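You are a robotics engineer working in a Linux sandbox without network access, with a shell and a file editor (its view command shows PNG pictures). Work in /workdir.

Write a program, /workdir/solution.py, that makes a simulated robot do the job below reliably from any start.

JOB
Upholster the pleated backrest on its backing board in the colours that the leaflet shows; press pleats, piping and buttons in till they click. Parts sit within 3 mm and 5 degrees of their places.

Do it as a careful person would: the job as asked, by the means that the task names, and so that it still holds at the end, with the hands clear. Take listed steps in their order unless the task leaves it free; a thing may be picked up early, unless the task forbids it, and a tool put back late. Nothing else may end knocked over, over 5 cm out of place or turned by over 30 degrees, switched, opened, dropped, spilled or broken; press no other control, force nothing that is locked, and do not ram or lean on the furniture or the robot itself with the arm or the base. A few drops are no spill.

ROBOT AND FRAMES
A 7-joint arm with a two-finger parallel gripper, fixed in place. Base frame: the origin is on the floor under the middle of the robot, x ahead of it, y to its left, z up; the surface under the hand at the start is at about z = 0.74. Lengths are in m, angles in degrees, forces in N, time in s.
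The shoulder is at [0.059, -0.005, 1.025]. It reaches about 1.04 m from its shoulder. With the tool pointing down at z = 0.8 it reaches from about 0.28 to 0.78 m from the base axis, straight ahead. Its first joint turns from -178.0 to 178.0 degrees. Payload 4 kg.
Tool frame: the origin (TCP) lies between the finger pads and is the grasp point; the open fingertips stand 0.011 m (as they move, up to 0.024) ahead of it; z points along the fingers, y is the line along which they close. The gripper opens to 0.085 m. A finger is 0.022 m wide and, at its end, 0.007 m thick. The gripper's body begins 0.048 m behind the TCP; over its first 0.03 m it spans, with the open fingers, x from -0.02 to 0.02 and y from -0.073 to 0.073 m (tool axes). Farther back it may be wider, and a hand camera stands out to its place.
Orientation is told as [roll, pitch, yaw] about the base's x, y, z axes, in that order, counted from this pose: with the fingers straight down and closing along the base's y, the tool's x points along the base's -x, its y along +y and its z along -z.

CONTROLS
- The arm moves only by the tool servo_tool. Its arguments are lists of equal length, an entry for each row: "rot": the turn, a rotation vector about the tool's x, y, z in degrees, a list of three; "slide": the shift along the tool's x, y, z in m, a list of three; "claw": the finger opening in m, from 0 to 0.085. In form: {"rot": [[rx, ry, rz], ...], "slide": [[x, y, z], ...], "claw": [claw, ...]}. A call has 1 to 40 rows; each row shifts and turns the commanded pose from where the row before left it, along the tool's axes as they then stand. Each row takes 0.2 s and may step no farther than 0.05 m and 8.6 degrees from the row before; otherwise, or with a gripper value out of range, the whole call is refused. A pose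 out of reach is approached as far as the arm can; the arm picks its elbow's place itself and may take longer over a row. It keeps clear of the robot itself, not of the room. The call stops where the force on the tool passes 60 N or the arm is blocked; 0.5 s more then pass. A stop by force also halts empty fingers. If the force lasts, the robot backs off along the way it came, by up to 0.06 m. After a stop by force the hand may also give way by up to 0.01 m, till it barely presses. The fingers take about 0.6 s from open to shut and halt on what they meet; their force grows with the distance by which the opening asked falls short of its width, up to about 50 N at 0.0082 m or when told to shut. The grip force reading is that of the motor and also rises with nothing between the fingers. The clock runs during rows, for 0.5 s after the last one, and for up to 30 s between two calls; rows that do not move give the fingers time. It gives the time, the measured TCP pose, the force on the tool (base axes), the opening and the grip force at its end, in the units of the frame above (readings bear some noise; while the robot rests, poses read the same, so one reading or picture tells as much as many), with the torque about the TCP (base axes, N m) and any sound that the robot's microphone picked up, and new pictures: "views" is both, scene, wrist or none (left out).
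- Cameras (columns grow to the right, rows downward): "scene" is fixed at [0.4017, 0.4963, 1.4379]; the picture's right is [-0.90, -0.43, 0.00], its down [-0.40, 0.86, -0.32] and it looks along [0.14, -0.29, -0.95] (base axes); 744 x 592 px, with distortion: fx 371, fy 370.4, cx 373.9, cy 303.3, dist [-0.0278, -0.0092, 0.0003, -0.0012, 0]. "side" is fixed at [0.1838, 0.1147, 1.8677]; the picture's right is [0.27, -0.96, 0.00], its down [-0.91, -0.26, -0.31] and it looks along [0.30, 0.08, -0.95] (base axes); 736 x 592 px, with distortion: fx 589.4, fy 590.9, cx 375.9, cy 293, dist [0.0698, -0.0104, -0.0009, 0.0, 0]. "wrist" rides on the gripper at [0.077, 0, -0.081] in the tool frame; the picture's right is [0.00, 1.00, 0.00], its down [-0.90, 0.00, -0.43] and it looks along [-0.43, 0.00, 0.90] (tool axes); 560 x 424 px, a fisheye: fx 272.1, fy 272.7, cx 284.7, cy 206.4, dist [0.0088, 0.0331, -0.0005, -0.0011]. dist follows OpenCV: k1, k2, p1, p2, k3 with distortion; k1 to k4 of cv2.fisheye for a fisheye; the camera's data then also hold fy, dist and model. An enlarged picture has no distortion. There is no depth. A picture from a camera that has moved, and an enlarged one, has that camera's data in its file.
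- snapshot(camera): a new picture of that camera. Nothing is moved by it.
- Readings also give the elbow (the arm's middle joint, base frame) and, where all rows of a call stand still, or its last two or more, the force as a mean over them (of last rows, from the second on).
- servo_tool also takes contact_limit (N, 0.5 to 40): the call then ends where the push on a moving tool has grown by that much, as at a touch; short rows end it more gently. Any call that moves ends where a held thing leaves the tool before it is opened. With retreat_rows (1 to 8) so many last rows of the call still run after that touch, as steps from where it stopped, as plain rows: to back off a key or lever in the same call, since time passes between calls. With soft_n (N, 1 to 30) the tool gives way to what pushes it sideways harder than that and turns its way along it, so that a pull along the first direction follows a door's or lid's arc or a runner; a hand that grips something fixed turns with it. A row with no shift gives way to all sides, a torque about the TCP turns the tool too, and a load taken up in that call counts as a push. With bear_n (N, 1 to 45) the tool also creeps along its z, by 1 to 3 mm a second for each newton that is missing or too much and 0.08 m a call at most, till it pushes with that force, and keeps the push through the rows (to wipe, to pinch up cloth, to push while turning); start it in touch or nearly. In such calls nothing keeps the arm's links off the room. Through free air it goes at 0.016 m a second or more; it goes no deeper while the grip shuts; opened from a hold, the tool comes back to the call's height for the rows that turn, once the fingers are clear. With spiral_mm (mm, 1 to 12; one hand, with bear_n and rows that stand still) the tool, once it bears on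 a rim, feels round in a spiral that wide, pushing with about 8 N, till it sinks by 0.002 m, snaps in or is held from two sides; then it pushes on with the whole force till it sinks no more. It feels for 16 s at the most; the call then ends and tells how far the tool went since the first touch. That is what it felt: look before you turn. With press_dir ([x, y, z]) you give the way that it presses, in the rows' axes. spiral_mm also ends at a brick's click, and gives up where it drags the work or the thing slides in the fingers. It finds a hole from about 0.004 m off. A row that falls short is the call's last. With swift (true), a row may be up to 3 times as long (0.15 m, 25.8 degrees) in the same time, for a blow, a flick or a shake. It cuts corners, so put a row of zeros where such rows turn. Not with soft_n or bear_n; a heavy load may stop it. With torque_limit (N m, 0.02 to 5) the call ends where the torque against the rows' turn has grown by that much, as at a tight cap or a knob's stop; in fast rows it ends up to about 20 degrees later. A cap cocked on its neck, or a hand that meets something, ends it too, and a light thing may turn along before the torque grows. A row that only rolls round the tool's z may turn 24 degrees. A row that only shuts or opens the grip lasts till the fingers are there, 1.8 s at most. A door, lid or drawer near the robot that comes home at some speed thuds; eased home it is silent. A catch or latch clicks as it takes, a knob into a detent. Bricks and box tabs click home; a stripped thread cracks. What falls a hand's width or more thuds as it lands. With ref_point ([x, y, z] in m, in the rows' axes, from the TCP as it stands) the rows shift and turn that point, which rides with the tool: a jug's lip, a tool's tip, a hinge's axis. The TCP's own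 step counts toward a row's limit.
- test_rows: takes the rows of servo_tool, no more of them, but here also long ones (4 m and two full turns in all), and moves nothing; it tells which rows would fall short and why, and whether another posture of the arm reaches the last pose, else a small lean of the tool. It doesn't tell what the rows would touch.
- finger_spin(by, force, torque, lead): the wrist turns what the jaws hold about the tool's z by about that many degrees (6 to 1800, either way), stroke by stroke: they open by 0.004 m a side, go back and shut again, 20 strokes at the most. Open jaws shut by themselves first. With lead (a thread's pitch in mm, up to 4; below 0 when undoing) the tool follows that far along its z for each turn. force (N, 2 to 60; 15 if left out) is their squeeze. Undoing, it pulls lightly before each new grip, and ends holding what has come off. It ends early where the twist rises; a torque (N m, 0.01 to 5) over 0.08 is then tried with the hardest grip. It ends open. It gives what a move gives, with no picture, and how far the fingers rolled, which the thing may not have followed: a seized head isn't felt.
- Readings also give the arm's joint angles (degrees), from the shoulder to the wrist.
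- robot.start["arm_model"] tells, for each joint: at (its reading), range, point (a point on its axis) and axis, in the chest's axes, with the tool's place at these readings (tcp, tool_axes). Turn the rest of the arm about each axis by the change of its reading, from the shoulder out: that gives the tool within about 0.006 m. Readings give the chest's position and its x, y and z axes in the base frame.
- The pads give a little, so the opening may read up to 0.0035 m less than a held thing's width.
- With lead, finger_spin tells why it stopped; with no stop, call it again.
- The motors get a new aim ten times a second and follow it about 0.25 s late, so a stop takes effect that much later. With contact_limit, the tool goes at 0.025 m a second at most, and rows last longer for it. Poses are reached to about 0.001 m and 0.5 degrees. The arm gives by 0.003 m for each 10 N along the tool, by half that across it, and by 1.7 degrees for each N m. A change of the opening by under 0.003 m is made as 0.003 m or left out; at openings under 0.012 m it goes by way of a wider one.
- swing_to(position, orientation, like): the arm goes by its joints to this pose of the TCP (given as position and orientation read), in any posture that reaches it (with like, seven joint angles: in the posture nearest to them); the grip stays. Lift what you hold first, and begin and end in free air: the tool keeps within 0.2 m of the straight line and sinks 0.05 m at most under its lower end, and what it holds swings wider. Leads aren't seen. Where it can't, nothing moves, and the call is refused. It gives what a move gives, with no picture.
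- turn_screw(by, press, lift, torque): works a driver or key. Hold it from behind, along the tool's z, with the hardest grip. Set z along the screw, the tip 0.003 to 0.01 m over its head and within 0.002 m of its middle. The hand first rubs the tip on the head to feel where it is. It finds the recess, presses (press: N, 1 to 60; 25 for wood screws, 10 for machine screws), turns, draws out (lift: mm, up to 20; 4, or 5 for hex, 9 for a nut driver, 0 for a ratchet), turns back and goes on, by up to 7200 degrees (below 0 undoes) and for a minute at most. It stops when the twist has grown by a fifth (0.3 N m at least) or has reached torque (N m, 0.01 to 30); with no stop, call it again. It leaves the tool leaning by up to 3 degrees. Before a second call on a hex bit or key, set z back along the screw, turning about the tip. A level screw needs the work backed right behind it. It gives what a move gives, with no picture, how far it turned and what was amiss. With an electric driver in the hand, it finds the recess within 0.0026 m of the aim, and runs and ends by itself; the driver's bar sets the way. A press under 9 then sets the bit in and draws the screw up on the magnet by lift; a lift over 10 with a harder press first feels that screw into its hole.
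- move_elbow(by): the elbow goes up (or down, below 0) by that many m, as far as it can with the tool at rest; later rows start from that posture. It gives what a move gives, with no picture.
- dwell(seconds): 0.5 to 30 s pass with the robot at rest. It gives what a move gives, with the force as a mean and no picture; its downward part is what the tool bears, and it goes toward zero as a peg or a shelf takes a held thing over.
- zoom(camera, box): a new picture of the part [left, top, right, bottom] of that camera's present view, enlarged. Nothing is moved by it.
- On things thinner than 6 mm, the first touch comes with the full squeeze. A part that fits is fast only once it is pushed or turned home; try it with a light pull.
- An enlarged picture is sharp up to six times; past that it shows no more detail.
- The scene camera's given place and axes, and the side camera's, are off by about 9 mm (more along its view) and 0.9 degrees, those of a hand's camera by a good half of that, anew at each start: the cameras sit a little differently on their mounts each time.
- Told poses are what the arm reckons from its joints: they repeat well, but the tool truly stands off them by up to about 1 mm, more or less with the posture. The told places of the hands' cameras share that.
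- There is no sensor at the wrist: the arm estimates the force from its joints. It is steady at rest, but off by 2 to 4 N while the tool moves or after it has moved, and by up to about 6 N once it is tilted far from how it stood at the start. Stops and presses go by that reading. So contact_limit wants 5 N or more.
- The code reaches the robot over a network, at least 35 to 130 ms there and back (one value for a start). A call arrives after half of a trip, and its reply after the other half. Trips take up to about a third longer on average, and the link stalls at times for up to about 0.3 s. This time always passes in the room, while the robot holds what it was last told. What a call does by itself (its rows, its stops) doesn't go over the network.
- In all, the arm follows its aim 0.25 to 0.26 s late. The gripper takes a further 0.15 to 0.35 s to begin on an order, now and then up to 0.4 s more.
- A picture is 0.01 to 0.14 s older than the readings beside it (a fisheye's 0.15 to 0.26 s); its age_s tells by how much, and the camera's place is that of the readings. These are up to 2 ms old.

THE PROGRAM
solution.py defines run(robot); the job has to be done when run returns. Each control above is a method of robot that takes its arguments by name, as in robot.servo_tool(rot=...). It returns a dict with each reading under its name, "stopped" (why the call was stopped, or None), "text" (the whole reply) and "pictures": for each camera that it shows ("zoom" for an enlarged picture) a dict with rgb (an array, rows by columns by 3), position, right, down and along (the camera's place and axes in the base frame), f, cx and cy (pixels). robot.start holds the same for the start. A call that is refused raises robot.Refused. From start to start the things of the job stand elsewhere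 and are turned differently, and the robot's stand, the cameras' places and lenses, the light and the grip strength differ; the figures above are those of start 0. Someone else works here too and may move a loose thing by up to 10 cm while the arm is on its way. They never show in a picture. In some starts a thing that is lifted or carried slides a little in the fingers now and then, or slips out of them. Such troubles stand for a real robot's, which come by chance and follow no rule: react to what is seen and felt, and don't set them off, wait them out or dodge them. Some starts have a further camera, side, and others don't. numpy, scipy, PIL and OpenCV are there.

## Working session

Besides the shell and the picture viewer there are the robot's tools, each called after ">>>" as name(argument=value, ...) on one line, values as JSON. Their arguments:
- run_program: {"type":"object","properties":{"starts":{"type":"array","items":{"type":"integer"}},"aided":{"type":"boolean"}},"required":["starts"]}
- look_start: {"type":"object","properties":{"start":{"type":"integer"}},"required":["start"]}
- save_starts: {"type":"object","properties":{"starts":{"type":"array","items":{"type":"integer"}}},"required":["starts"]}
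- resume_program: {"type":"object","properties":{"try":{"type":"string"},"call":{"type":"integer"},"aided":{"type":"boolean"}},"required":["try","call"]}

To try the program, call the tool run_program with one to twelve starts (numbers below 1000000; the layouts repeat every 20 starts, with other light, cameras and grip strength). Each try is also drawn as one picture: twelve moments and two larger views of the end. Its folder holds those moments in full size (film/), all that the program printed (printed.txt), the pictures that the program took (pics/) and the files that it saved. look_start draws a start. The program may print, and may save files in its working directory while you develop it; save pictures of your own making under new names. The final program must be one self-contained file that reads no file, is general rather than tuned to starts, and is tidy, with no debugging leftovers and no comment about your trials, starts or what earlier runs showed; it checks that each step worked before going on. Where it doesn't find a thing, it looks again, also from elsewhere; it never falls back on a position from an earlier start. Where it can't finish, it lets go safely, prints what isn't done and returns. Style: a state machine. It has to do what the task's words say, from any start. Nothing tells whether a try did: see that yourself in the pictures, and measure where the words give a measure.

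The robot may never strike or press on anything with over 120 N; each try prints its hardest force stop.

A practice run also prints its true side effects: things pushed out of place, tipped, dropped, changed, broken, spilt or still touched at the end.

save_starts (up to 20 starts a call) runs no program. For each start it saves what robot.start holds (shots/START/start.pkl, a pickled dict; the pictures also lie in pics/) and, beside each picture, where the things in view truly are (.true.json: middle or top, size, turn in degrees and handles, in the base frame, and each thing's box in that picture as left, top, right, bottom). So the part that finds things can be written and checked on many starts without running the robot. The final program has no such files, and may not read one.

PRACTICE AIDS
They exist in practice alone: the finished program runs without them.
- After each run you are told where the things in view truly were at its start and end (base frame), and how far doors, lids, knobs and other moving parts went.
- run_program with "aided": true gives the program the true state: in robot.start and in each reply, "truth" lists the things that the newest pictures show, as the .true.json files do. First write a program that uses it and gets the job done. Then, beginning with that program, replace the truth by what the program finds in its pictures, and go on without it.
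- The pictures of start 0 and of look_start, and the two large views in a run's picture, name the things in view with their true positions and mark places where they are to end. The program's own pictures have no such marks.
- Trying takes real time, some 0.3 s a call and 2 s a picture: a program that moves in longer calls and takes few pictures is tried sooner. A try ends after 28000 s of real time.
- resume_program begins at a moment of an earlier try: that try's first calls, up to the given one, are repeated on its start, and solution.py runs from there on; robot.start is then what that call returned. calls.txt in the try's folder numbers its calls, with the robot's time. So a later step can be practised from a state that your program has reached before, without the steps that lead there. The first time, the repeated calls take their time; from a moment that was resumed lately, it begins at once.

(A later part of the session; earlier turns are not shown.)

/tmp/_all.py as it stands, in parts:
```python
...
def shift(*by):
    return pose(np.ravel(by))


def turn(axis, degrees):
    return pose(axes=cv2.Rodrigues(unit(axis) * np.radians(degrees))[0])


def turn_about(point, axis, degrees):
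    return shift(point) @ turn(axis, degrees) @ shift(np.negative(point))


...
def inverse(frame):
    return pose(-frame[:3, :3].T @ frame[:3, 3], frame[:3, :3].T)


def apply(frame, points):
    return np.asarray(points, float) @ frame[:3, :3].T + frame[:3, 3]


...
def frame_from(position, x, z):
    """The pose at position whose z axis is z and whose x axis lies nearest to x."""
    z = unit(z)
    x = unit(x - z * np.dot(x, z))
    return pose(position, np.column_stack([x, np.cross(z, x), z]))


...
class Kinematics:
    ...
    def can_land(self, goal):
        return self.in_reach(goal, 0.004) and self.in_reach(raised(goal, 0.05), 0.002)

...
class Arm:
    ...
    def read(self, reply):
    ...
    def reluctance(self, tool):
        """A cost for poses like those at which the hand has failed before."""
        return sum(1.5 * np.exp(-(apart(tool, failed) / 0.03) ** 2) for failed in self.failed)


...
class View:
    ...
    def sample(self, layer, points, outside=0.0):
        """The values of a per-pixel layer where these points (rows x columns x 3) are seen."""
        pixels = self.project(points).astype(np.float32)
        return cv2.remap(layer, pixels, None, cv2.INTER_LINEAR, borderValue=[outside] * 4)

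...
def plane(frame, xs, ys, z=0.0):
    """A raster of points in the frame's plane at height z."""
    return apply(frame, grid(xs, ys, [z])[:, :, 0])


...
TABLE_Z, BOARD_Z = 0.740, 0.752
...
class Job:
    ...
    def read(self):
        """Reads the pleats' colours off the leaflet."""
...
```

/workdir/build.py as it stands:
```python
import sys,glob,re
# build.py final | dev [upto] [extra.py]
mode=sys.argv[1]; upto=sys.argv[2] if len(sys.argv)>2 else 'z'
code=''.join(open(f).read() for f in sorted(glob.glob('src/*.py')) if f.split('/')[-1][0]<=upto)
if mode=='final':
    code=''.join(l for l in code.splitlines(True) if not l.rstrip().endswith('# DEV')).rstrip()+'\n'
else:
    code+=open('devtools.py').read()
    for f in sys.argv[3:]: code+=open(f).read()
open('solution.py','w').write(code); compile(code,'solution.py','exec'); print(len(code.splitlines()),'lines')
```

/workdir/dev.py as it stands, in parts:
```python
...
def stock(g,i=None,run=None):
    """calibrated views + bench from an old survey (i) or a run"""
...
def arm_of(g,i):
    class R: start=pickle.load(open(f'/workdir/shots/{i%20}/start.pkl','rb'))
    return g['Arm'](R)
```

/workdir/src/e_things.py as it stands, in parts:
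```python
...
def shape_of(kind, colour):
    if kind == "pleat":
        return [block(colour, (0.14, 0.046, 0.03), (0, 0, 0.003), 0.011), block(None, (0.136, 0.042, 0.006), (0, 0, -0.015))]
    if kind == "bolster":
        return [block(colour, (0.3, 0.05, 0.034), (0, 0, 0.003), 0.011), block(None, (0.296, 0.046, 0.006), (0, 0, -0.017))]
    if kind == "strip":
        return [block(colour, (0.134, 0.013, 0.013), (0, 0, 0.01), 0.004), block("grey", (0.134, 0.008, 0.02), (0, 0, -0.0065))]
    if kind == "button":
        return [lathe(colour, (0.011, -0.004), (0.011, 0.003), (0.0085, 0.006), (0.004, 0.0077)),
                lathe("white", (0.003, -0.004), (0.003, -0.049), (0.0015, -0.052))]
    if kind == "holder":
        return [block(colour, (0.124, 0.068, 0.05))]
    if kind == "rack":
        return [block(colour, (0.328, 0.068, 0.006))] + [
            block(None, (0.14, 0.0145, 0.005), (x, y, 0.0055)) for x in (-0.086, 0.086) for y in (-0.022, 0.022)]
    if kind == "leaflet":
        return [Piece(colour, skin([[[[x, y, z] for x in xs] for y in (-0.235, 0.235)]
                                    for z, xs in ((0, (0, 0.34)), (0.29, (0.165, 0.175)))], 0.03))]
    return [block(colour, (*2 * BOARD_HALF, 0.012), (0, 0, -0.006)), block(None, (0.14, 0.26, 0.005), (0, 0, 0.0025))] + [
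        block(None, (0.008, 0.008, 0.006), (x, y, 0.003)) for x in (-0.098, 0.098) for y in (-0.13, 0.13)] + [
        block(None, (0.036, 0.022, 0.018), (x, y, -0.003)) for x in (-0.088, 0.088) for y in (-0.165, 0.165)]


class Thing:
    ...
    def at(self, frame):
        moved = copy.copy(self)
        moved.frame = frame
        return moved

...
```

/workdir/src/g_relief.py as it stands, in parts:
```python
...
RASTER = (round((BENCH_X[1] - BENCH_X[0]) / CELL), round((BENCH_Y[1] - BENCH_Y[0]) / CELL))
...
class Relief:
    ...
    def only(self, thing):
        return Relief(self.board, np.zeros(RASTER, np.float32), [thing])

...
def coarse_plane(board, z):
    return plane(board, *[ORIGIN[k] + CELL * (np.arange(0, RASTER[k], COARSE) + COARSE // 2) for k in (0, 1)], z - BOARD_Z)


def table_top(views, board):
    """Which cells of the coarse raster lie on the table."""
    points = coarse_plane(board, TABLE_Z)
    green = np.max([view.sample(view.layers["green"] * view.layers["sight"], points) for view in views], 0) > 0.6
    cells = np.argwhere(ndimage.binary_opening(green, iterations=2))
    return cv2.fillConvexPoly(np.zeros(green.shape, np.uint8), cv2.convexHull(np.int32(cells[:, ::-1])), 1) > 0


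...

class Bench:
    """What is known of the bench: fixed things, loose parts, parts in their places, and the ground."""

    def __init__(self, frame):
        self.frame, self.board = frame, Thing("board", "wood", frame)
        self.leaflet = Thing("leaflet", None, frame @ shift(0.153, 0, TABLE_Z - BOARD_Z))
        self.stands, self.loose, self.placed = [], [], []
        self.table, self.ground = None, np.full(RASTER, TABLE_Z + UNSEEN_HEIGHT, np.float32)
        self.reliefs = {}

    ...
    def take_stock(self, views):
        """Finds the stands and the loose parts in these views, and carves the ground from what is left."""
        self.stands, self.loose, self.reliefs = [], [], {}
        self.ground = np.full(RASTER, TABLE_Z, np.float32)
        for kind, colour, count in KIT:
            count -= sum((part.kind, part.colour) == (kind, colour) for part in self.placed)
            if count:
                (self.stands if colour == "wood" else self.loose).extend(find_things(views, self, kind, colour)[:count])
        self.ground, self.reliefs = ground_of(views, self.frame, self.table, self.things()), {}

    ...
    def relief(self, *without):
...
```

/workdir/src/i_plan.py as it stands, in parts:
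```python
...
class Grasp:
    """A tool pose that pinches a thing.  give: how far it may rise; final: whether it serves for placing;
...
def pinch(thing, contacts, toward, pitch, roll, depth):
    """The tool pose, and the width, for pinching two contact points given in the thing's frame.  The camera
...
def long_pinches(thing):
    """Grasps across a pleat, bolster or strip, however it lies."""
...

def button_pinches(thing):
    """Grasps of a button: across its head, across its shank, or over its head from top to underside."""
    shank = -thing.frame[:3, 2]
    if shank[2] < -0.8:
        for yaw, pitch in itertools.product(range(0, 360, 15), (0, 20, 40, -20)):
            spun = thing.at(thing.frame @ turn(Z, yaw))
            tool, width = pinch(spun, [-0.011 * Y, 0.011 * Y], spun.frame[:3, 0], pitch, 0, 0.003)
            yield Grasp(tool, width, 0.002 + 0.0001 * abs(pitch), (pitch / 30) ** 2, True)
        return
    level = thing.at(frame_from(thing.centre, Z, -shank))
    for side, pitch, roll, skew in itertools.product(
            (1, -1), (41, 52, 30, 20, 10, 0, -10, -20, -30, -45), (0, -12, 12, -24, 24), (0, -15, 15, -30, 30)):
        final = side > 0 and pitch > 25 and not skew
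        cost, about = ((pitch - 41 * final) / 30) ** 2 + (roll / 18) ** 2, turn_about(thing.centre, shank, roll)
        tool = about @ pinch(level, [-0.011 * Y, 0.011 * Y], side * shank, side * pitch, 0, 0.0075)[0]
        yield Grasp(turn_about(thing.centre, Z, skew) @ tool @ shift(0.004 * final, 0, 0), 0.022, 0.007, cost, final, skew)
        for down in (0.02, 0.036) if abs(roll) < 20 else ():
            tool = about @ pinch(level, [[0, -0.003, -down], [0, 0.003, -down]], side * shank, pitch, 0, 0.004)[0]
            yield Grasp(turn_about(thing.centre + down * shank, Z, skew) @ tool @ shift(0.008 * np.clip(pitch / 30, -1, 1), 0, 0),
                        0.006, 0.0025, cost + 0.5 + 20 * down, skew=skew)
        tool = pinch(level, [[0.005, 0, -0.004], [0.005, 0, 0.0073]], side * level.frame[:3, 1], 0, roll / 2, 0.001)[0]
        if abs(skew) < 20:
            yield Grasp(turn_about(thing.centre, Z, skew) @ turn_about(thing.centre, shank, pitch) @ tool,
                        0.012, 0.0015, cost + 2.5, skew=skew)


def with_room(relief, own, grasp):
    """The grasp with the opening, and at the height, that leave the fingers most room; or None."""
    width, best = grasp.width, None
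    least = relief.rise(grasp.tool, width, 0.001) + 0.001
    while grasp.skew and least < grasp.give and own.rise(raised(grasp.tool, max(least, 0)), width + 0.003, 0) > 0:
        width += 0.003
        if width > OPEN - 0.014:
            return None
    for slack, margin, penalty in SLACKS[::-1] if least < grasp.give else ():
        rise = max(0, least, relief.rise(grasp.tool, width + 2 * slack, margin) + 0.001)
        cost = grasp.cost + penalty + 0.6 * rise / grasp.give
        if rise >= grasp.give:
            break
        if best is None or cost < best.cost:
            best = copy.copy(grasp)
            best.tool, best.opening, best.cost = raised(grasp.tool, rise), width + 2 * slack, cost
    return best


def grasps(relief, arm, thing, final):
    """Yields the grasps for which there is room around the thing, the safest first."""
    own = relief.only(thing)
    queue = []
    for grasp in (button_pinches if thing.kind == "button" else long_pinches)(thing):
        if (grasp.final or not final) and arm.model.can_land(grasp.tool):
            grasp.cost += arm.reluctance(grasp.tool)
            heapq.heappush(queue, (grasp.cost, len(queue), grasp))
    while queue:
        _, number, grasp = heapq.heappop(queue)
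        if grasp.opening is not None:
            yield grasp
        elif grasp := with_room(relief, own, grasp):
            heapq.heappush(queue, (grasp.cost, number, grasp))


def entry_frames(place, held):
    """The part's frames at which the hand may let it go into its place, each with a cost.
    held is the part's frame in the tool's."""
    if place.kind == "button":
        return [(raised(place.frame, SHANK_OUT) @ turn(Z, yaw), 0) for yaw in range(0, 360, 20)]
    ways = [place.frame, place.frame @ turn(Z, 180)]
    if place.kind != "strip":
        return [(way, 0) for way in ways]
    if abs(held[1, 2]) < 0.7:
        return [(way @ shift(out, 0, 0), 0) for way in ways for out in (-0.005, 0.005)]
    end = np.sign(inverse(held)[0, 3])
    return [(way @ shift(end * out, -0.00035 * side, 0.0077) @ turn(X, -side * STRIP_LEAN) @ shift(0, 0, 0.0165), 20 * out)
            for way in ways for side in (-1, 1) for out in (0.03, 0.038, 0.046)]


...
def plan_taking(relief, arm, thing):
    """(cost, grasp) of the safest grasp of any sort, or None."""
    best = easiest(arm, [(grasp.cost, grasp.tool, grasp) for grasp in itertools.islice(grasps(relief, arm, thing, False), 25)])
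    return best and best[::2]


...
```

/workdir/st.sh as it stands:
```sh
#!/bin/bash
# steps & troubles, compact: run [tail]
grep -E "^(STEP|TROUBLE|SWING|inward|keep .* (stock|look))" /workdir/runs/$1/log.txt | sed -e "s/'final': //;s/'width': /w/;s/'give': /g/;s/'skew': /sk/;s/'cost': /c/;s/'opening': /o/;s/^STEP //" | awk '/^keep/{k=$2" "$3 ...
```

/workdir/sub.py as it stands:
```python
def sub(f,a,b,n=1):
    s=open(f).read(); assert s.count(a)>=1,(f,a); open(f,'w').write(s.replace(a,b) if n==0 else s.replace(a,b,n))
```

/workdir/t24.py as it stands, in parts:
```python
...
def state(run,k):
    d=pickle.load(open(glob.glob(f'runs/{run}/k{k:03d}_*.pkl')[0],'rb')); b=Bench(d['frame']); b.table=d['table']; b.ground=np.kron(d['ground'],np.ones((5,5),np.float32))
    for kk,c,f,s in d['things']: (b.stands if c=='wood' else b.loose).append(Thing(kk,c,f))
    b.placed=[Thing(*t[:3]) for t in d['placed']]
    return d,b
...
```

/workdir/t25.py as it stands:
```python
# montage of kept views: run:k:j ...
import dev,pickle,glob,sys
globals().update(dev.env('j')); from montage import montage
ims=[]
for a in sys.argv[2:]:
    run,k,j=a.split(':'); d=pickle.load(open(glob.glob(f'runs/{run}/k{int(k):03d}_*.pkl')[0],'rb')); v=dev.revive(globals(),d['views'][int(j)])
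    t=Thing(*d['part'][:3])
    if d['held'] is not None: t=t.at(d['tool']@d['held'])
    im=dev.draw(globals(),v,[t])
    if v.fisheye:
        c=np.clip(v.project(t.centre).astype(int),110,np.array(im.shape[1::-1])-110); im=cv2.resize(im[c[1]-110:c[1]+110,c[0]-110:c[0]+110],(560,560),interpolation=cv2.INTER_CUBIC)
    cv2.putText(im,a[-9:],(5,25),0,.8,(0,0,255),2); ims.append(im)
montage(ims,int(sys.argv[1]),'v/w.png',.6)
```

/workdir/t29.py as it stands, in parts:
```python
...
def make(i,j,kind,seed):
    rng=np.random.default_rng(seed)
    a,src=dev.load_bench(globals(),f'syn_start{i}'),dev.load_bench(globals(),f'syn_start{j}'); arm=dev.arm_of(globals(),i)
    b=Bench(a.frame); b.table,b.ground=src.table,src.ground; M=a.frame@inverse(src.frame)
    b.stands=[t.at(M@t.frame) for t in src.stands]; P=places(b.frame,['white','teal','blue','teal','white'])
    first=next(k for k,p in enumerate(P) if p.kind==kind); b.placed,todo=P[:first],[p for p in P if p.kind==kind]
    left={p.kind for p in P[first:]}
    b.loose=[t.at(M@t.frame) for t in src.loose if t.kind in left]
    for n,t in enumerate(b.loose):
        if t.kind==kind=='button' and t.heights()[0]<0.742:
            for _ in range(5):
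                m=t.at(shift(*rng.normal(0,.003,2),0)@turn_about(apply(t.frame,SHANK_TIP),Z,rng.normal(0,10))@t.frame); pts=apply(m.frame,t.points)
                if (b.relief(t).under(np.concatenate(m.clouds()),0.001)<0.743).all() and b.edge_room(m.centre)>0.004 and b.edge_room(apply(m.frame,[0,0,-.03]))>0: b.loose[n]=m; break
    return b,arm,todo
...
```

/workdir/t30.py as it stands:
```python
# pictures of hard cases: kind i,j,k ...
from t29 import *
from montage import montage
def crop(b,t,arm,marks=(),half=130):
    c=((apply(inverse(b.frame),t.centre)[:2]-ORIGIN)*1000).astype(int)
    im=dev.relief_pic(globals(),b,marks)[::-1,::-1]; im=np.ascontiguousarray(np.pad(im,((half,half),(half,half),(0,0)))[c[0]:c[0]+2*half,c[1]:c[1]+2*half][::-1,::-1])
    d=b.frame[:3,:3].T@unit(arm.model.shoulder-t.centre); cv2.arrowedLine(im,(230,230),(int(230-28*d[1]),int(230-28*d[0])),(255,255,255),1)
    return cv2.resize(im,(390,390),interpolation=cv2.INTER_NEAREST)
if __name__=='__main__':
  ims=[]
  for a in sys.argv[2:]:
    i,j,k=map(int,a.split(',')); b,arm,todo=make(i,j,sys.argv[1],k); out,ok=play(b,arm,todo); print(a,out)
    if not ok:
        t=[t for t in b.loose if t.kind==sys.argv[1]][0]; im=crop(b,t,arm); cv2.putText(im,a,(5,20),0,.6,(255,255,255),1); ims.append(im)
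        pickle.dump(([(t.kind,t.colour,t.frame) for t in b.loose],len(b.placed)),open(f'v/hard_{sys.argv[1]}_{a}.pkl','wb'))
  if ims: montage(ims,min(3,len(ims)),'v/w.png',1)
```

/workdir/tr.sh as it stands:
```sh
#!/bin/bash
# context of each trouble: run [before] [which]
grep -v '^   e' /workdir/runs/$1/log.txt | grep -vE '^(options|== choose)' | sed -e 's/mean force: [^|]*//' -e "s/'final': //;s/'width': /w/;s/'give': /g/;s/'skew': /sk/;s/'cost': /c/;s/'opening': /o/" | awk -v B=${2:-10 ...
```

```bash
cd /workdir; export OMP_NUM_THREADS=1; python3 - <<'EOF'
from sub import sub
old=open('src/i_plan.py').read(); a=old.index('def button_pinches(thing):'); b=old.index('def with_room(')
new='''def standing_pinches(button):
    """Grasps across the head of a button that stands in a hole."""
    for yaw, pitch in itertools.product(range(0, 360, 15), (0, 20, 40, -20)):
        spun = button.at(button.frame @ turn(Z, yaw))
        tool, width = pinch(spun, [-0.011 * Y, 0.011 * Y], spun.frame[:3, 0], pitch, 0, 0.003)
        yield Grasp(tool, width, 0.002 + 0.0001 * abs(pitch), (pitch / 30) ** 2, True)


def lying_pinches(button, ways):
    """Grasps of a lying button: across its head, across its shank, or over its head from top to underside.
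    A way gives the camera's side, the fingers' pitch, roll and skew, and their offset along the pads' width."""
    shank = -button.frame[:3, 2]
    level = button.at(frame_from(button.centre, Z, -shank))
    for side, pitch, roll, skew, offset in ways:
        final = side > 0 and pitch > 25 and not skew
        cost = ((pitch - 41 * final) / 30) ** 2 + (roll / 18) ** 2 + (offset / 0.007) ** 2
        about = turn_about(button.centre, shank, roll)
        tool = about @ pinch(level, [-0.011 * Y, 0.011 * Y], side * shank, side * pitch, 0, 0.0075)[0]
        yield Grasp(turn_about(button.centre, Z, skew) @ tool @ shift(0.004 * final + offset, 0, 0), 0.022, 0.0055, cost, final, skew)
        for down in (0.02 + offset, 0.036 + offset) if abs(roll) < 20 else ():
            tool = about @ pinch(level, [[0, -0.003, -down], [0, 0.003, -down]], side * shank, pitch, 0, 0.004)[0]
            yield Grasp(turn_about(button.centre + down * shank, Z, skew) @ tool @ shift(0.008 * np.clip(pitch / 30, -1, 1), 0, 0),
                        0.006, 0.0025, cost + 0.5 + 20 * down, skew=skew)
        if abs(skew) < 20:
            tool = pinch(level, [[0.005, 0, -0.004], [0.005, 0, 0.0073]], side * level.frame[:3, 1], 0, roll / 2, 0.001)[0]
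            yield Grasp(turn_about(button.centre, Z, skew) @ turn_about(button.centre, shank, pitch) @ tool @ shift(offset, 0, 0),
                        0.012, 0.0015, cost + 2.5, skew=skew)


def pinches(thing, final):
    """Yields sets of grasps to try: the usual ones, then, for a lying button in a tight spot, many odd ones."""
    if thing.kind != "button":
        yield long_pinches(thing)
    elif thing.frame[2, 2] > 0.8:
        yield standing_pinches(thing)
    else:
        yield lying_pinches(thing, itertools.product(
            (1, -1), (41, 52, 30, 20, 10, 0, -10, -20, -30, -45), (0, -12, 12, -24, 24), (0, -15, 15, -30, 30), (0,)))
        if not final:
            dice, count = np.random.default_rng(0), 3000
            yield lying_pinches(thing, zip(dice.choice((1, -1), count),
                                           *(dice.triangular(-most, 0, most, count) for most in (65, 36, 60)),
                                           dice.uniform(-0.007, 0.007, count)))


'''
open('src/i_plan.py','w').write(old[:a]+new+old[b:])
old=open('src/i_plan.py').read(); a=old.index('def grasps('); b=old.index('def entry_frames(')
new='''def grasps(relief, arm, thing, final):
    """Yields the grasps for which there is room around the thing, the safest of each set first."""
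    own = relief.only(thing)
    for candidates in pinches(thing, final):
        queue = []
        for grasp in candidates:
            if (grasp.final or not final) and arm.model.can_land(grasp.tool):
                grasp.cost += arm.reluctance(grasp.tool)
                heapq.heappush(queue, (grasp.cost, len(queue), grasp))
        while queue:
            _, number, grasp = heapq.heappop(queue)
            if grasp.opening is not None:
                yield grasp
            elif grasp := with_room(relief, own, grasp):
                heapq.heappush(queue, (grasp.cost, number, grasp))


'''
open('src/i_plan.py','w').write(old[:a]+new+old[b:])
sub('src/e_things.py','for y in (-0.235, 0.235)]','for y in (-0.214, 0.214)]')
sub('src/g_relief.py','''        self.stands, self.loose, self.reliefs = [], [], {}
        self.ground = np.full(RASTER, TABLE_Z, np.float32)
''','''        self.stands, self.loose, self.reliefs = [], [], {}
        self.ground = np.full(RASTER, TABLE_Z, np.float32)
        ys = np.arange(-0.32, 0.32, 0.002)
        green = table_shown(views, plane(self.frame, np.arange(0.17, 0.23, 0.004), ys, TABLE_Z - BOARD_Z)).mean(0)
        self.leaflet = leaflet_at(self.frame, ys[ndimage.uniform_filter1d(green, 213, mode="constant", cval=1).argmin()])
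''')
sub('src/g_relief.py','''        self.leaflet = Thing("leaflet", None, frame @ shift(0.153, 0, TABLE_Z - BOARD_Z))
''','''        self.leaflet = leaflet_at(frame, 0)
''')
sub('src/g_relief.py','"""Finds the stands and the loose parts in these views, and carves the ground from what is left."""','"""Finds the leaflet, the stands and the loose parts in these views, and carves the ground from what is left."""')
sub('src/g_relief.py','''def table_top(views, board):
    """Which cells of the coarse raster lie on the table."""
    points = coarse_plane(board, TABLE_Z)
    green = np.max([view.sample(view.layers["green"] * view.layers["sight"], points) for view in views], 0) > 0.6
''','''def table_shown(views, points):
    """For each point, how clearly some view shows the bare table there."""
    return np.max([view.sample(view.layers["green"] * view.layers["sight"], points) for view in views], 0)


def table_top(views, board):
    """Which cells of the coarse raster lie on the table."""
    green = table_shown(views, coarse_plane(board, TABLE_Z)) > 0.6
''')
sub('src/g_relief.py','''class Bench:''','''def leaflet_at(board, y):
    """The leaflet, which leans back from just behind the board."""
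    return Thing("leaflet", None, board @ shift(0.153, y, TABLE_Z - BOARD_Z))


class Bench:''')
EOF
sed -i 's/    b=Bench(a.frame); b.table,b.ground=src.table,src.ground;/    b=Bench(a.frame); b.table,b.ground=src.table,src.ground.copy(); L,_=ndimage.label(b.ground>.741); b.ground[(np.bincount(L.ravel())<1800)[L]]=.74;/' t29.py
python3 t30.py button 15,19,1 0,2,2 5,16,6 18,4,18 9,9,22 14,3,28; python3 - <<'EOF'
from t24 import *
import time
d,b=state('026_start29',86); arm=dev.arm_of(globals(),9); t=b.loose[0]; t0=time.time(); p=plan_taking(b.relief(t),arm,t); print(time.time()-t0,p and (p[0],{k:v for k,v in p[1].__dict__.items() if k!='tool'},p[1].tool[:3,2]))
for run in ('026_start29','026_start30'):
    S,V,b=dev.stock(globals(),run=run); b.take_stock(V); print(apply(inverse(b.frame),b.leaflet.centre))
EOF
```

```text
15,19,1 .ppppp
0,2,2 ppp.pp
5,16,6 ..pppp
18,4,18 .pppp park(w12s18.25746009343019c4.0)
9,9,22 ..pp park(w12s-2.5781183521629245c5.2)p
14,3,28 ppppp park(w12s15c4.8)
3.4579203128814697 (np.float64(4.819253868556721), {'width': 0.012, 'give': 0.0015, 'final': False, 'skew': np.float64(4.293541085203245), 'cost': np.float64(4.7572552657746), 'opening': 0.023}, array([ 0.19150445, -0.05592048, -0.97989742]))
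[ 0.153 -0.022 -0.012]
[ 0.153  0.008 -0.012]
```

```bash
cd /workdir; python3 build.py dev
```

```text
2149 lines
```

>>> run_program(starts=[40,31,33,49])

```text
start 40: the program ran to its end; ended at 997 s after 467 calls; force stops 0; side effects: none; picture: runs/029_start40/film.png
truly, at the start (base frame, m): vinyl bolster middle [0.716, -0.005, 0.76], turned -44.0 degrees; vinyl bolster middle [0.788, -0.038, 0.76], turned -45.0 degrees; vinyl pleat middle [0.325, 0.224, 0.758], turned -143.0 degrees; vinyl pleat middle [0.406, 0.471, 0.758], turned -45.0 degrees; vinyl pleat middle [0.206, 0.375, 0.758], turned -49.0 degrees; vinyl pleat middle [0.428, 0.363, 0.758], turned -46.0 degrees; vinyl pleat middle [0.282, 0.347, 0.758], turned -45.0 degrees; tufting button middle [0.456, 0.334, 0.747], turned 148.0 degrees; tufting button middle [0.206, 0.47, 0.747], turned 173.0 degrees; tufting button middle [0.271, 0.578, 0.744], turned -156.0 degrees; tufting button middle [0.243, 0.51, 0.747], turned 124.0 degrees; tufting button middle [0.375, 0.635, 0.748], turned 152.0 degrees; tufting button middle [0.426, 0.559, 0.747], turned -24.0 degrees; piping strip middle [0.861, -0.25, 0.746], turned 127.0 degrees; piping strip middle [0.829, -0.065, 0.749], turned 135.0 degrees; piping strip middle [0.809, -0.181, 0.762], turned -45.0 degrees
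truly, at the end (base frame, m): vinyl bolster middle [0.716, -0.005, 0.76], turned -44.0 degrees; vinyl bolster middle [0.399, 0.368, 0.76], turned 135.0 degrees; vinyl pleat middle [0.664, 0.107, 0.77], turned 135.0 degrees; vinyl pleat middle [0.62, 0.15, 0.771], turned -45.0 degrees; vinyl pleat middle [0.576, 0.195, 0.77], turned -45.0 degrees; vinyl pleat middle [0.532, 0.238, 0.77], turned -45.0 degrees; vinyl pleat middle [0.489, 0.282, 0.77], turned -45.0 degrees; tufting button middle [0.463, 0.329, 0.748], turned 151.0 degrees; tufting button middle [0.206, 0.47, 0.747], turned 173.0 degrees; tufting button middle [0.271, 0.578, 0.744], turned -156.0 degrees; tufting button middle [0.243, 0.51, 0.747], turned 124.0 degrees; tufting button middle [0.375, 0.635, 0.748], turned 152.0 degrees; tufting button middle [0.426, 0.559, 0.747], turned -24.0 degrees; piping strip middle [0.554, 0.216, 0.769], turned 135.0 degrees; piping strip middle [0.598, 0.173, 0.769], turned 135.0 degrees; piping strip middle [0.51, 0.26, 0.769], turned -45.0 degrees
The leaflet shows: white, teal, blue, teal, white
Setback: the pleat slipped out of the fingers
Setback: the strip slipped out of the fingers
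Setback: the strip did not go home
Setback: the hand cannot get at a strip
Setback: the hand cannot get at a strip
Setback: the hand cannot get at a strip
Setback: the hand cannot get at a strip
Setback: the hand cannot get at a strip
Setback: the hand cannot get at a strip
Setback: the hand cannot get at a strip
Setback: the hand cannot get at a strip
Not done: red strip, white bolster, white bolster, blue button, blue button, blue button, blue button, blue button, blue button

start 31: the program ran to its end; ended at 1447 s after 686 calls; force stops 0; side effects: none; picture: runs/029_start31/film.png
truly, at the start (base frame, m): vinyl bolster middle [0.7, 0.0, 0.76], turned -51.0 degrees; vinyl bolster middle [0.788, -0.038, 0.76], turned -45.0 degrees; vinyl pleat middle [0.318, 0.291, 0.758], turned -51.0 degrees; vinyl pleat middle [0.39, 0.465, 0.758], turned -49.0 degrees; vinyl pleat middle [0.225, 0.404, 0.758], turned -45.0 degrees; vinyl pleat middle [0.445, 0.401, 0.758], turned -37.0 degrees; vinyl pleat middle [0.258, 0.337, 0.758], turned 133.0 degrees; tufting button middle [0.226, 0.489, 0.747], turned -72.0 degrees; tufting button middle [0.248, 0.536, 0.747], turned 156.0 degrees; tufting button middle [0.371, 0.661, 0.746], turned 65.0 degrees; tufting button middle [0.362, 0.137, 0.748], turned -148.0 degrees; tufting button middle [0.161, 0.406, 0.748], turned 44.0 degrees; tufting button middle [0.423, 0.575, 0.748], turned 124.0 degrees; piping strip middle [0.961, -0.128, 0.746], turned 100.0 degrees; piping strip middle [0.899, -0.028, 0.762], turned -45.0 degrees; piping strip middle [0.826, -0.265, 0.746], turned 103.0 degrees
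truly, at the end (base frame, m): vinyl bolster middle [0.646, 0.264, 0.772], turned -135.0 degrees; vinyl bolster middle [0.507, 0.125, 0.772], turned 45.0 degrees; vinyl pleat middle [0.664, 0.107, 0.77], turned -45.0 degrees; vinyl pleat middle [0.62, 0.151, 0.77], turned -45.0 degrees; vinyl pleat middle [0.576, 0.195, 0.77], turned -45.0 degrees; vinyl pleat middle [0.532, 0.238, 0.77], turned -45.0 degrees; vinyl pleat middle [0.489, 0.282, 0.77], turned 135.0 degrees; tufting button middle [0.436, 0.196, 0.774], turned 146.0 degrees; tufting button middle [0.507, 0.125, 0.774], turned 117.0 degrees; tufting button middle [0.716, 0.193, 0.774], turned -46.0 degrees; tufting button middle [0.575, 0.335, 0.774], turned -146.0 degrees; tufting button middle [0.646, 0.264, 0.774], turned -65.0 degrees; tufting button middle [0.578, 0.055, 0.774], turned -120.0 degrees; piping strip middle [0.642, 0.129, 0.769], turned 135.0 degrees; piping strip middle [0.598, 0.173, 0.769], turned -45.0 degrees; piping strip middle [0.554, 0.216, 0.769], turned 135.0 degrees
The leaflet shows: white, teal, blue, teal, white
Setback: the strip did not go home
Setback: the strip did not go home
Setback: the strip did not go home
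Setback: the hand was stopped on its way: stopped in row 7: the held thing left the tool; the commanded pose is now the measured one
Setback: the hand was stopped on its way: stopped in row 11: the held thing left the tool; the commanded pose is now the measured one
The backrest is done.

start 33: the program ran to its end; ended at 840 s after 429 calls; force stops 0; side effects: none; picture: runs/029_start33/film.png
truly, at the start (base frame, m): vinyl bolster middle [0.137, -0.495, 0.76], turned -130.0 degrees; vinyl bolster middle [0.097, -0.572, 0.76], turned -137.0 degrees; vinyl pleat middle [0.329, -0.13, 0.758], turned 123.0 degrees; vinyl pleat middle [0.609, -0.181, 0.758], turned -132.0 degrees; vinyl pleat middle [0.545, -0.013, 0.758], turned -135.0 degrees; vinyl pleat middle [0.556, -0.25, 0.758], turned -135.0 degrees; vinyl pleat middle [0.46, -0.029, 0.758], turned 54.0 degrees; tufting button middle [0.466, -0.193, 0.747], turned 69.0 degrees; tufting button middle [0.445, -0.138, 0.747], turned 123.0 degrees; tufting button middle [0.749, -0.175, 0.747], turned -93.0 degrees; tufting button middle [0.546, 0.071, 0.747], turned 12.0 degrees; tufting button middle [0.659, -0.316, 0.748], turned 169.0 degrees; tufting button middle [0.632, -0.003, 0.747], turned 49.0 degrees; piping strip middle [-0.008, -0.566, 0.762], turned -135.0 degrees; piping strip middle [0.113, -0.687, 0.762], turned -135.0 degrees; piping strip middle [0.035, -0.803, 0.746], turned -102.0 degrees
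truly, at the end (base frame, m): vinyl bolster middle [0.267, -0.295, 0.772], turned -45.0 degrees; vinyl bolster middle [0.405, -0.433, 0.772], turned 135.0 degrees; vinyl pleat middle [0.248, -0.452, 0.77], turned 45.0 degrees; vinyl pleat middle [0.292, -0.408, 0.77], turned -135.0 degrees; vinyl pleat middle [0.336, -0.364, 0.77], turned -135.0 degrees; vinyl pleat middle [0.38, -0.32, 0.77], turned -135.0 degrees; vinyl pleat middle [0.424, -0.276, 0.77], turned 45.0 degrees; tufting button middle [0.476, -0.363, 0.774], turned 36.0 degrees; tufting button middle [0.405, -0.433, 0.774], turned 69.0 degrees; tufting button middle [0.196, -0.366, 0.774], turned 179.0 degrees; tufting button middle [0.337, -0.224, 0.774], turned -128.0 degrees; tufting button middle [0.267, -0.295, 0.774], turned 79.0 degrees; tufting button middle [0.334, -0.504, 0.774], turned 38.0 degrees; piping strip middle [0.358, -0.342, 0.769], turned -135.0 degrees; piping strip middle [0.402, -0.298, 0.769], turned -135.0 degrees; piping strip middle [0.27, -0.43, 0.769], turned 45.0 degrees
The leaflet shows: white, teal, blue, teal, white
The backrest is done.

start 49: the program ran to its end; ended at 1039 s after 534 calls; force stops 0; side effects: none; picture: runs/029_start49/film.png
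truly, at the start (base frame, m): vinyl bolster middle [0.479, -0.151, 0.76], turned -86.0 degrees; vinyl bolster middle [0.507, -0.23, 0.76], turned -89.0 degrees; vinyl pleat middle [0.365, 0.274, 0.758], turned 113.0 degrees; vinyl pleat middle [0.557, 0.419, 0.758], turned -86.0 degrees; vinyl pleat middle [0.376, 0.473, 0.758], turned -89.0 degrees; vinyl pleat middle [0.573, 0.344, 0.758], turned -94.0 degrees; vinyl pleat middle [0.392, 0.369, 0.758], turned -92.0 degrees; tufting button middle [0.521, 0.546, 0.747], turned 156.0 degrees; tufting button middle [0.546, 0.276, 0.747], turned 97.0 degrees; tufting button middle [0.664, 0.489, 0.748], turned 75.0 degrees; tufting button middle [0.323, 0.525, 0.748], turned -19.0 degrees; tufting button middle [0.586, 0.538, 0.747], turned 53.0 degrees; tufting button middle [0.483, 0.259, 0.747], turned 117.0 degrees; piping strip middle [0.394, -0.306, 0.762], turned -90.0 degrees; piping strip middle [0.566, -0.306, 0.762], turned -90.0 degrees; piping strip middle [0.39, -0.412, 0.746], turned 77.0 degrees
truly, at the end (base frame, m): vinyl bolster middle [0.396, 0.079, 0.772], turned 0.0 degrees; vinyl bolster middle [0.593, 0.08, 0.772], turned -180.0 degrees; vinyl pleat middle [0.495, -0.044, 0.77], turned 90.0 degrees; vinyl pleat middle [0.495, 0.018, 0.77], turned -90.0 degrees; vinyl pleat middle [0.495, 0.08, 0.77], turned -90.0 degrees; vinyl pleat middle [0.495, 0.142, 0.77], turned -90.0 degrees; vinyl pleat middle [0.495, 0.204, 0.77], turned -90.0 degrees; tufting button middle [0.397, 0.08, 0.774], turned 102.0 degrees; tufting button middle [0.593, 0.08, 0.774], turned -123.0 degrees; tufting button middle [0.397, 0.18, 0.774], turned 162.0 degrees; tufting button middle [0.593, 0.18, 0.774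], turned 25.0 degrees; tufting button middle [0.397, -0.02, 0.774], turned -75.0 degrees; tufting button middle [0.593, -0.02, 0.774], turned -114.0 degrees; piping strip middle [0.495, 0.111, 0.769], turned -90.0 degrees; piping strip middle [0.495, 0.173, 0.769], turned -90.0 degrees; piping strip middle [0.495, 0.049, 0.769], turned 90.0 degrees
The leaflet shows: white, teal, blue, teal, white
Setback: the button slipped out of the fingers
The backrest is done.
```

```bash
cd /workdir; ./st.sh 029_start40 40 | sed -n '5,26p'; echo; ./st.sh 029_start31 60 | sed -n '6,40p'; for r in runs/029_*; do grep -E '^tap|^== insert_button' $r/log.txt | awk '/^==/{printf "\n";next}{printf "%s ",$0}' | grep -E 'tap.*tap' | cut -c1-400; done
```

```text
8 stock 131.9
16 place pleat [0.428, 0.362, 0.758] {w0.046, g0.009, True, sk0, c0.2, o0.06} [0.0, 0.0, -1.0] @9 look 161.1
15 place pleat [0.408, 0.471, 0.758] {w0.046, g0.009, True, sk0, c0.0, o0.06} [0.0, 0.0, -1.0] @13 look 197.8
14 place pleat [0.282, 0.346, 0.758] {w0.046, g0.009, True, sk0, c0.0, o0.06} [0.0, 0.0, -1.0] @17 look 240.2
13 place pleat [0.325, 0.224, 0.758] {w0.046, g0.009, True, sk0, c0.0, o0.06} [0.0, 0.0, -1.0] @21 look 273.1
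12 place strip [0.808, -0.181, 0.762] {w0.013, g0.002, True, sk0, c0.7001, o0.027} [0.183, 0.183, -0.966] @25 look 305.1
11 park strip [0.86, -0.251, 0.746] {w0.0328, g0.0035, False, sk-15, c2.3297, o0.0528} [0.463, 0.189, -0.866] @29 look 349.4
TROUBLE the strip slipped out of the fingers
31 stock 416.6
11 place strip [0.354, 0.367, 0.746] {w0.0328, g0.0035, True, sk0, c0.3398, o0.0468} [0.0, 0.0, -1.0] @32 look 445.1
SWING True 0.1102
10 park bolster [0.787, -0.039, 0.76] {w0.05, g0.005, True, sk0, c0.25, o0.064} [0.183, 0.183, -0.966] @36 look 510.3
10 park strip [0.828, -0.066, 0.748] {w0.033, g0.0035, False, sk0, c1.252, o0.047} [0.438, 0.27, -0.858] @38 look 545.7
10 place strip [0.532, -0.005, 0.746] {w0.0328, g0.0035, True, sk0, c0.3417, o0.0468} [0.0, 0.0, -1.0] @40 look 579.0
SWING True 0.1114
TROUBLE the strip did not go home
43 stock 680.8
10 seat strip [0.598, 0.171, 0.769] None [-0.0, -0.0, -1.0] @44 look 703.0
TROUBLE the hand cannot get at a strip
46 stock 740.8
TROUBLE the hand cannot get at a strip
47 stock 779.8

13 place pleat [0.317, 0.291, 0.758] {w0.046, g0.009, True, sk0, c0.0, o0.06} [0.0, 0.0, -1.0] @19 look 180.6
12 place strip [0.684, -0.2, 0.746] {w0.033, g0.0035, True, sk0, c0.5002, o0.047} [0.114, 0.079, -0.99] @23 look 207.8
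inward 2 [0.0, 0.01, 0.0]
11 park strip [0.826, -0.265, 0.746] {w0.0328, g0.0035, True, sk0, c1.1199, o0.0408} [0.252, 0.06, -0.966] @27 look 273.1
inward 4 [0.02, 0.02, 0.0]
11 place strip [0.417, 0.352, 0.746] {w0.0328, g0.0035, True, sk0, c0.2523, o0.0468} [0.0, 0.0, -1.0] @29 look 310.0
10 park strip [0.898, -0.027, 0.763] {w0.0127, g0.002, np.False_, sk0, c1.3908, o0.0267} [0.278, 0.087, -0.957] @33 look 372.4
10 place strip [0.412, 0.358, 0.746] {w0.0328, g0.0035, True, sk0, c0.335, o0.0468} [0.0, 0.0, -1.0] @35 look 397.2
SWING True 0.1042
9 park strip [0.961, -0.128, 0.746] {w0.0328, g0.0035, False, sk0, c2.0639, o0.0468} [0.492, 0.09, -0.866] @39 look 465.9
9 place strip [0.388, 0.384, 0.746] {w0.0328, g0.0035, True, sk0, c0.3062, o0.0468} [0.0, 0.0, -1.0] @41 look 525.7
SWING True 0.1071
TROUBLE the strip did not go home
44 stock 627.5
9 seat strip [0.641, 0.131, 0.773] None [-0.0, -0.0, -1.0] @45 look 650.6
TROUBLE the strip did not go home
46 stock 701.6
9 seat strip [0.641, 0.131, 0.773] None [-0.0, -0.0, -1.0] @47 look 719.0
TROUBLE the strip did not go home
48 stock 772.5
9 seat strip [0.64, 0.129, 0.769] None [-0.0, -0.0, -1.0] @49 look 801.4
8 place bolster [0.699, -0.0, 0.76] {w0.05, g0.005, True, sk0, c0.0, o0.064} [0.0, 0.0, -1.0] @51 look 826.3
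TROUBLE the hand was stopped on its way: stopped in row 7: the held thing left the tool; the commanded pose is now the measured one
53 stock 859.3
8 place bolster [0.586, 0.119, 0.808] {w0.05, g0.005, True, sk0, c0.0, o0.064} [0.0, 0.0, -1.0] @54 look 874.5
7 place bolster [0.788, -0.038, 0.76] {w0.05, g0.005, True, sk0, c0.31, o0.064} [0.0, 0.0, -1.0] @58 look 910.4
6 place button [0.388, 0.133, 0.752] {w0.022, g0.0055, True, sk0, c0.9702, o0.036} [-0.528, 0.006, -0.849] @62 look 968.4
inward 30 [-0.035, 0.15, 0.0]
5 park button [0.135, 0.405, 0.752] {w0.022, g0.0055, False, sk0, c0.0, o0.036} [0.0, 0.0, -1.0] @66 look 1029.4
inward 16 [0.08, -0.015, 0.0]
5 place button [0.398, 0.349, 0.751] {w0.022, g0.0055, True, sk0, c0.1344, o0.036} [0.468, -0.175, -0.866] @68 look 1070.4
4 park button [0.381, 0.642, 0.751] {w0.022, g0.0055, False, sk0, c0.4083, o0.03} [0.0, 0.0, -1.0] @72 look 1119.6
inward 4 [0.02, -0.01, 0.0]
TROUBLE the hand was stopped on its way: stopped in row 11: the held thing left the tool; the commanded pose is now the measured one
74 stock 1163.2
tap [0.0, 0.0, 0.0] [-0.275, -0.102, 0.617] tap [-2.0, 0.0, 0.0] [-2.2, 0.1, -10.4] 
tap [0.0, 0.0, 0.0] [0.2, -0.4, -2.0] tap [-2.0, 0.0, 0.0] [-1.5, 0.5, -9.9] 
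```

```bash
cd /workdir; export OMP_NUM_THREADS=1; ./tr.sh 029_start31 24 1 210 | sed -e 's/q\[[^]]*\]//'; ./tr.sh 029_start31 13 2 210| sed -e 's/q\[[^]]*\]//';  ./tr.sh 029_start40 14 3 210| sed -e 's/q\[[^]]*\]//'; python3 t25.py 4 029_start31:43:0 029_start31:45:0 029_start31:45:1 029_start31:47:1 029_start31:49:1 029_start40:42:0 029_start40:44:0 029_start40:44:1
```

```text
--- 1
keep 43 hand 539.3
in hand strip [[[0.62, -0.279, 0.101], [1.8, 0.2, 0.3], [19.2, 0.7]], [[0.4, -0.7, 1.6], [3.7, -1.0, 0.0], [22.7, 0.8]]]
== insert
   > t541.3 [0.7087, 0.1954, 0.8274] [-53.9, -0.4, 45.3] F[-1.1, 0.0, 1.5] gap 0.0334  
   > t542.5 [0.7086, 0.1954, 0.8123] [-53.9, -0.3, 45.3] F[-1.1, -0.6, 0.5] gap 0.0334  
   > t543.7 [0.7032, 0.2002, 0.801] [-53.6, 0.0, 45.2] F[-1.8, -0.7, 0.9] gap 0.0334  
   > t545.1 [0.7048, 0.198, 0.8041] [-53.5, 0.0, 45.2] F[-1.4, -0.8, -0.1] gap 0.0448  
   > t546.6 [0.7214, 0.2155, 0.8043] [-53.5, 0.0, 45.2] F[-1.6, -0.4, 0.9] gap 0.0448  
   > t547.4 [0.721, 0.2144, 0.8443] [-53.4, 0.0, 45.2] F[-2.1, -1.5, -0.5] gap 0.0448  
== seat
SWING True 0.1071
   > t549.9 [0.7211, 0.2147, 1.0523] [-53.5, 0.0, 45.2] F[-1.6, -0.5, 0.6] gap 0.0448  
   > t567.0 [0.541, 0.1597, 1.052] [0.0, 0.1, 45.0] F[-0.6, 0.3, -1.2] gap 0.0448  
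   > t571.1 [0.7314, 0.2179, 0.8295] [-0.1, 0.1, 45.1] F[-0.6, 0.9, -1.5] gap 0.0  
   > t572.7 [0.7314, 0.2177, 0.8042] [-0.1, 0.1, 45.0] F[-1.2, 1.4, -1.0] gap 0.0  
   > t575.2 [0.6974, 0.1837, 0.8052] [-0.1, 0.0, 45.0] F[-0.6, 0.7, -1.4] gap 0.0  
   > t576.4 [0.6995, 0.186, 0.8301] [-0.1, 0.0, 45.0] F[-0.6, 1.4, -1.5] gap 0.0  
== press
   > t577.9 [0.642, 0.129, 0.8266] [-0.1, 0.0, 45.0] F[0.4, 0.9, -0.9] gap 0.0  
   > t579.6 [0.6433, 0.1288, 0.8143] [-0.1, 0.1, 45.0] F[-1.1, -0.7, -0.2] gap 0.0  stopped in row 5: touch'
   > t580.8 [0.6429, 0.1287, 0.8142] [-0.3, -0.1, 45.0] F[0.3, 0.5, -0.1] gap 0.0  stopped in row 3: touch'
   > t597.9 [0.6415, 0.1292, 0.8141] [-0.4, -0.2, 45.0] F[-0.4, -0.4, 8.4] gap 0.0  | the tool went since the first touch: [-0.0016, 0.0005, 0.0001]
pressed 5.4832 5.3832 0
   > t598.9 [0.6395, 0.1296, 0.8539] [-0.1, 0.0, 45.0] F[-0.3, 0.8, -3.2] gap 0.0  
TROUBLE the strip did not go home
--- 2
STEP 9 seat strip [0.641, 0.131, 0.773] None [-0.0, -0.0, -1.0]
== seat
   > t652.9 [0.7095, 0.1965, 0.8295] [-0.1, -0.1, -134.9] F[-0.7, 0.2, -0.3] gap 0.0  
   > t654.5 [0.71, 0.1968, 0.8044] [-0.2, -0.1, -134.9] F[0.0, 0.3, -1.1] gap 0.0  
   > t655.9 [0.6975, 0.1842, 0.805] [-0.1, 0.0, -135.0] F[-1.3, 1.5, -1.1] gap 0.0  
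   > t656.8 [0.699, 0.1866, 0.8296] [-0.1, -0.1, -134.9] F[0.1, 1.1, -1.7] gap 0.0  
== press
   > t658.3 [0.6418, 0.1291, 0.8264] [-0.1, 0.0, -134.9] F[-1.3, 2.0, -1.3] gap 0.0  
   > t660.0 [0.6426, 0.1292, 0.814] [-0.1, -0.1, -134.9] F[-0.1, 1.9, -0.8] gap 0.0  stopped in row 5: touch'
   > t661.2 [0.643, 0.129, 0.814] [0.1, 0.2, -134.9] F[-0.5, 0.5, -1.2] gap 0.0  stopped in row 3: touch'
   > t678.3 [0.6421, 0.1292, 0.8138] [0.4, 0.3, -135.0] F[0.1, -1.2, 8.4] gap 0.0  | the tool went since the first touch: [-0.0012, 0.0002, 0.0]
pressed 5.2832 5.0832 0
   > t679.3 [0.6397, 0.13, 0.8526] [0.1, 0.2, -134.9] F[0.3, 1.7, -2.1] gap 0.0  
TROUBLE the strip did not go home
--- 3
SWING True 0.1114
   > t604.7 [0.6771, 0.2582, 1.0515] [-56.4, 0.2, 45.0] F[0.5, -0.2, -3.8] gap 0.0453  
   > t621.5 [0.5408, 0.1592, 1.0526] [-0.2, -0.1, 45.0] F[2.0, -0.1, -1.0] gap 0.0453  
   > t624.7 [0.6858, 0.2603, 0.8287] [0.3, 0.1, 45.0] F[0.8, 0.5, -0.6] gap 0.0  
   > t626.4 [0.6864, 0.2612, 0.8039] [0.3, 0.1, 45.0] F[0.5, -0.2, -0.6] gap 0.0  
   > t629.0 [0.6523, 0.2271, 0.8044] [0.3, 0.0, 44.9] F[1.3, 1.7, -0.8] gap 0.0  
   > t630.0 [0.654, 0.2297, 0.8288] [0.3, 0.1, 45.0] F[0.0, 0.4, -1.0] gap 0.0  
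== press
   > t631.5 [0.5972, 0.1723, 0.8267] [0.0, 0.1, 44.9] F[0.6, -0.4, -0.6] gap 0.0  
   > t633.2 [0.5973, 0.1722, 0.8137] [0.0, 0.1, 44.9] F[1.0, -0.3, -0.5] gap 0.0  stopped in row 5: touch'
   > t634.4 [0.5975, 0.1719, 0.8136] [0.0, 0.1, 44.9] F[0.8, 0.6, -1.3] gap 0.0  stopped in row 3: touch'
   > t651.6 [0.5944, 0.1687, 0.8135] [-0.2, -0.4, 45.0] F[4.2, 3.3, 7.3] gap 0.0  | the tool went since the first touch: [-0.0037, -0.0029, 0.0]
pressed 4.8832 4.7832 0
   > t652.7 [0.5914, 0.1658, 0.853] [0.3, -0.2, 45.0] F[0.9, 0.0, -2.0] gap 0.0  
TROUBLE the strip did not go home
```

View /workdir/v/w.png

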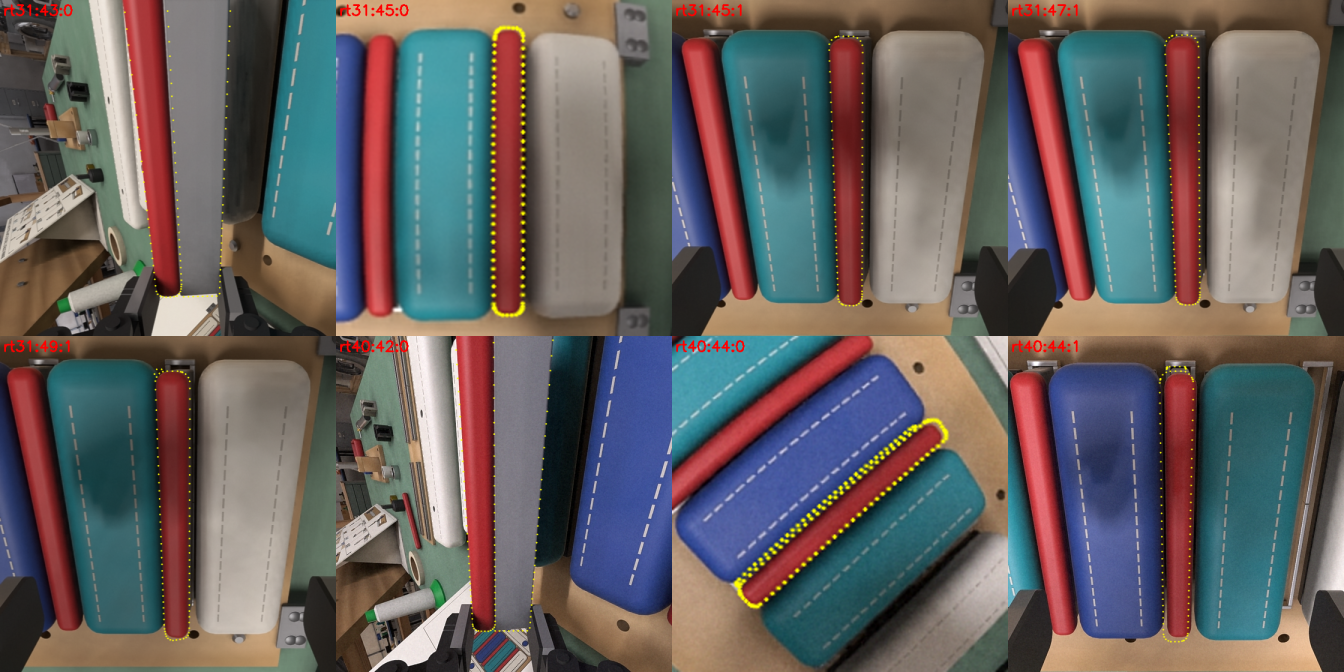

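```bash
cd /workdir; for r in runs/021_* runs/025_* runs/026_* runs/029_*; do echo -n "$(basename $r | cut -c5-): "; awk '/^STEP .* (place|seat) strip/{k=($3=="seat")?"R":($0~/width.: 0.03/?"L":"S")} /^STEP .* (place|park) (pleat|bolster|button)/{k=""} /^pressed/&&k{printf "%s%.1f%s ", k,$2,($4>0?"":"X")}' $r/log.txt; echo; done
```

```text
start17: S1.6 S1.3 L5.5 L5.6 
start5: S0.9 R0.8 R1.0 L5.5 
start7: S1.4 S1.4 L5.6 L1.5 
start21: S1.4 L5.4 S1.4 L5.6 
start22: S1.5 S1.4 R1.7 L1.3 
start23: S0.8 S1.1 L1.0 L1.1 
start24: S1.5 L5.5 L5.2 L5.5 
start26: S0.8 S0.8 S0.8 L4.8 
start28: S1.4 L1.6 L1.8 L5.7 
start29: S1.4 S1.6 L1.2 L5.5 
start30: L1.3 S1.3 L5.3 L5.3 
start32: S1.6 L1.4 L5.7 L5.7 
start36: S1.2 S1.4 L1.2 L5.1 
start31: L5.3 L5.5 L1.3 L5.5X R5.3X R5.2X R5.1 
start33: S1.5 S1.2 S1.1 L1.2 
start40: S1.0 L0.8 L4.9X R1.0 
start49: S1.5 S1.5 L5.5 L5.5 
```

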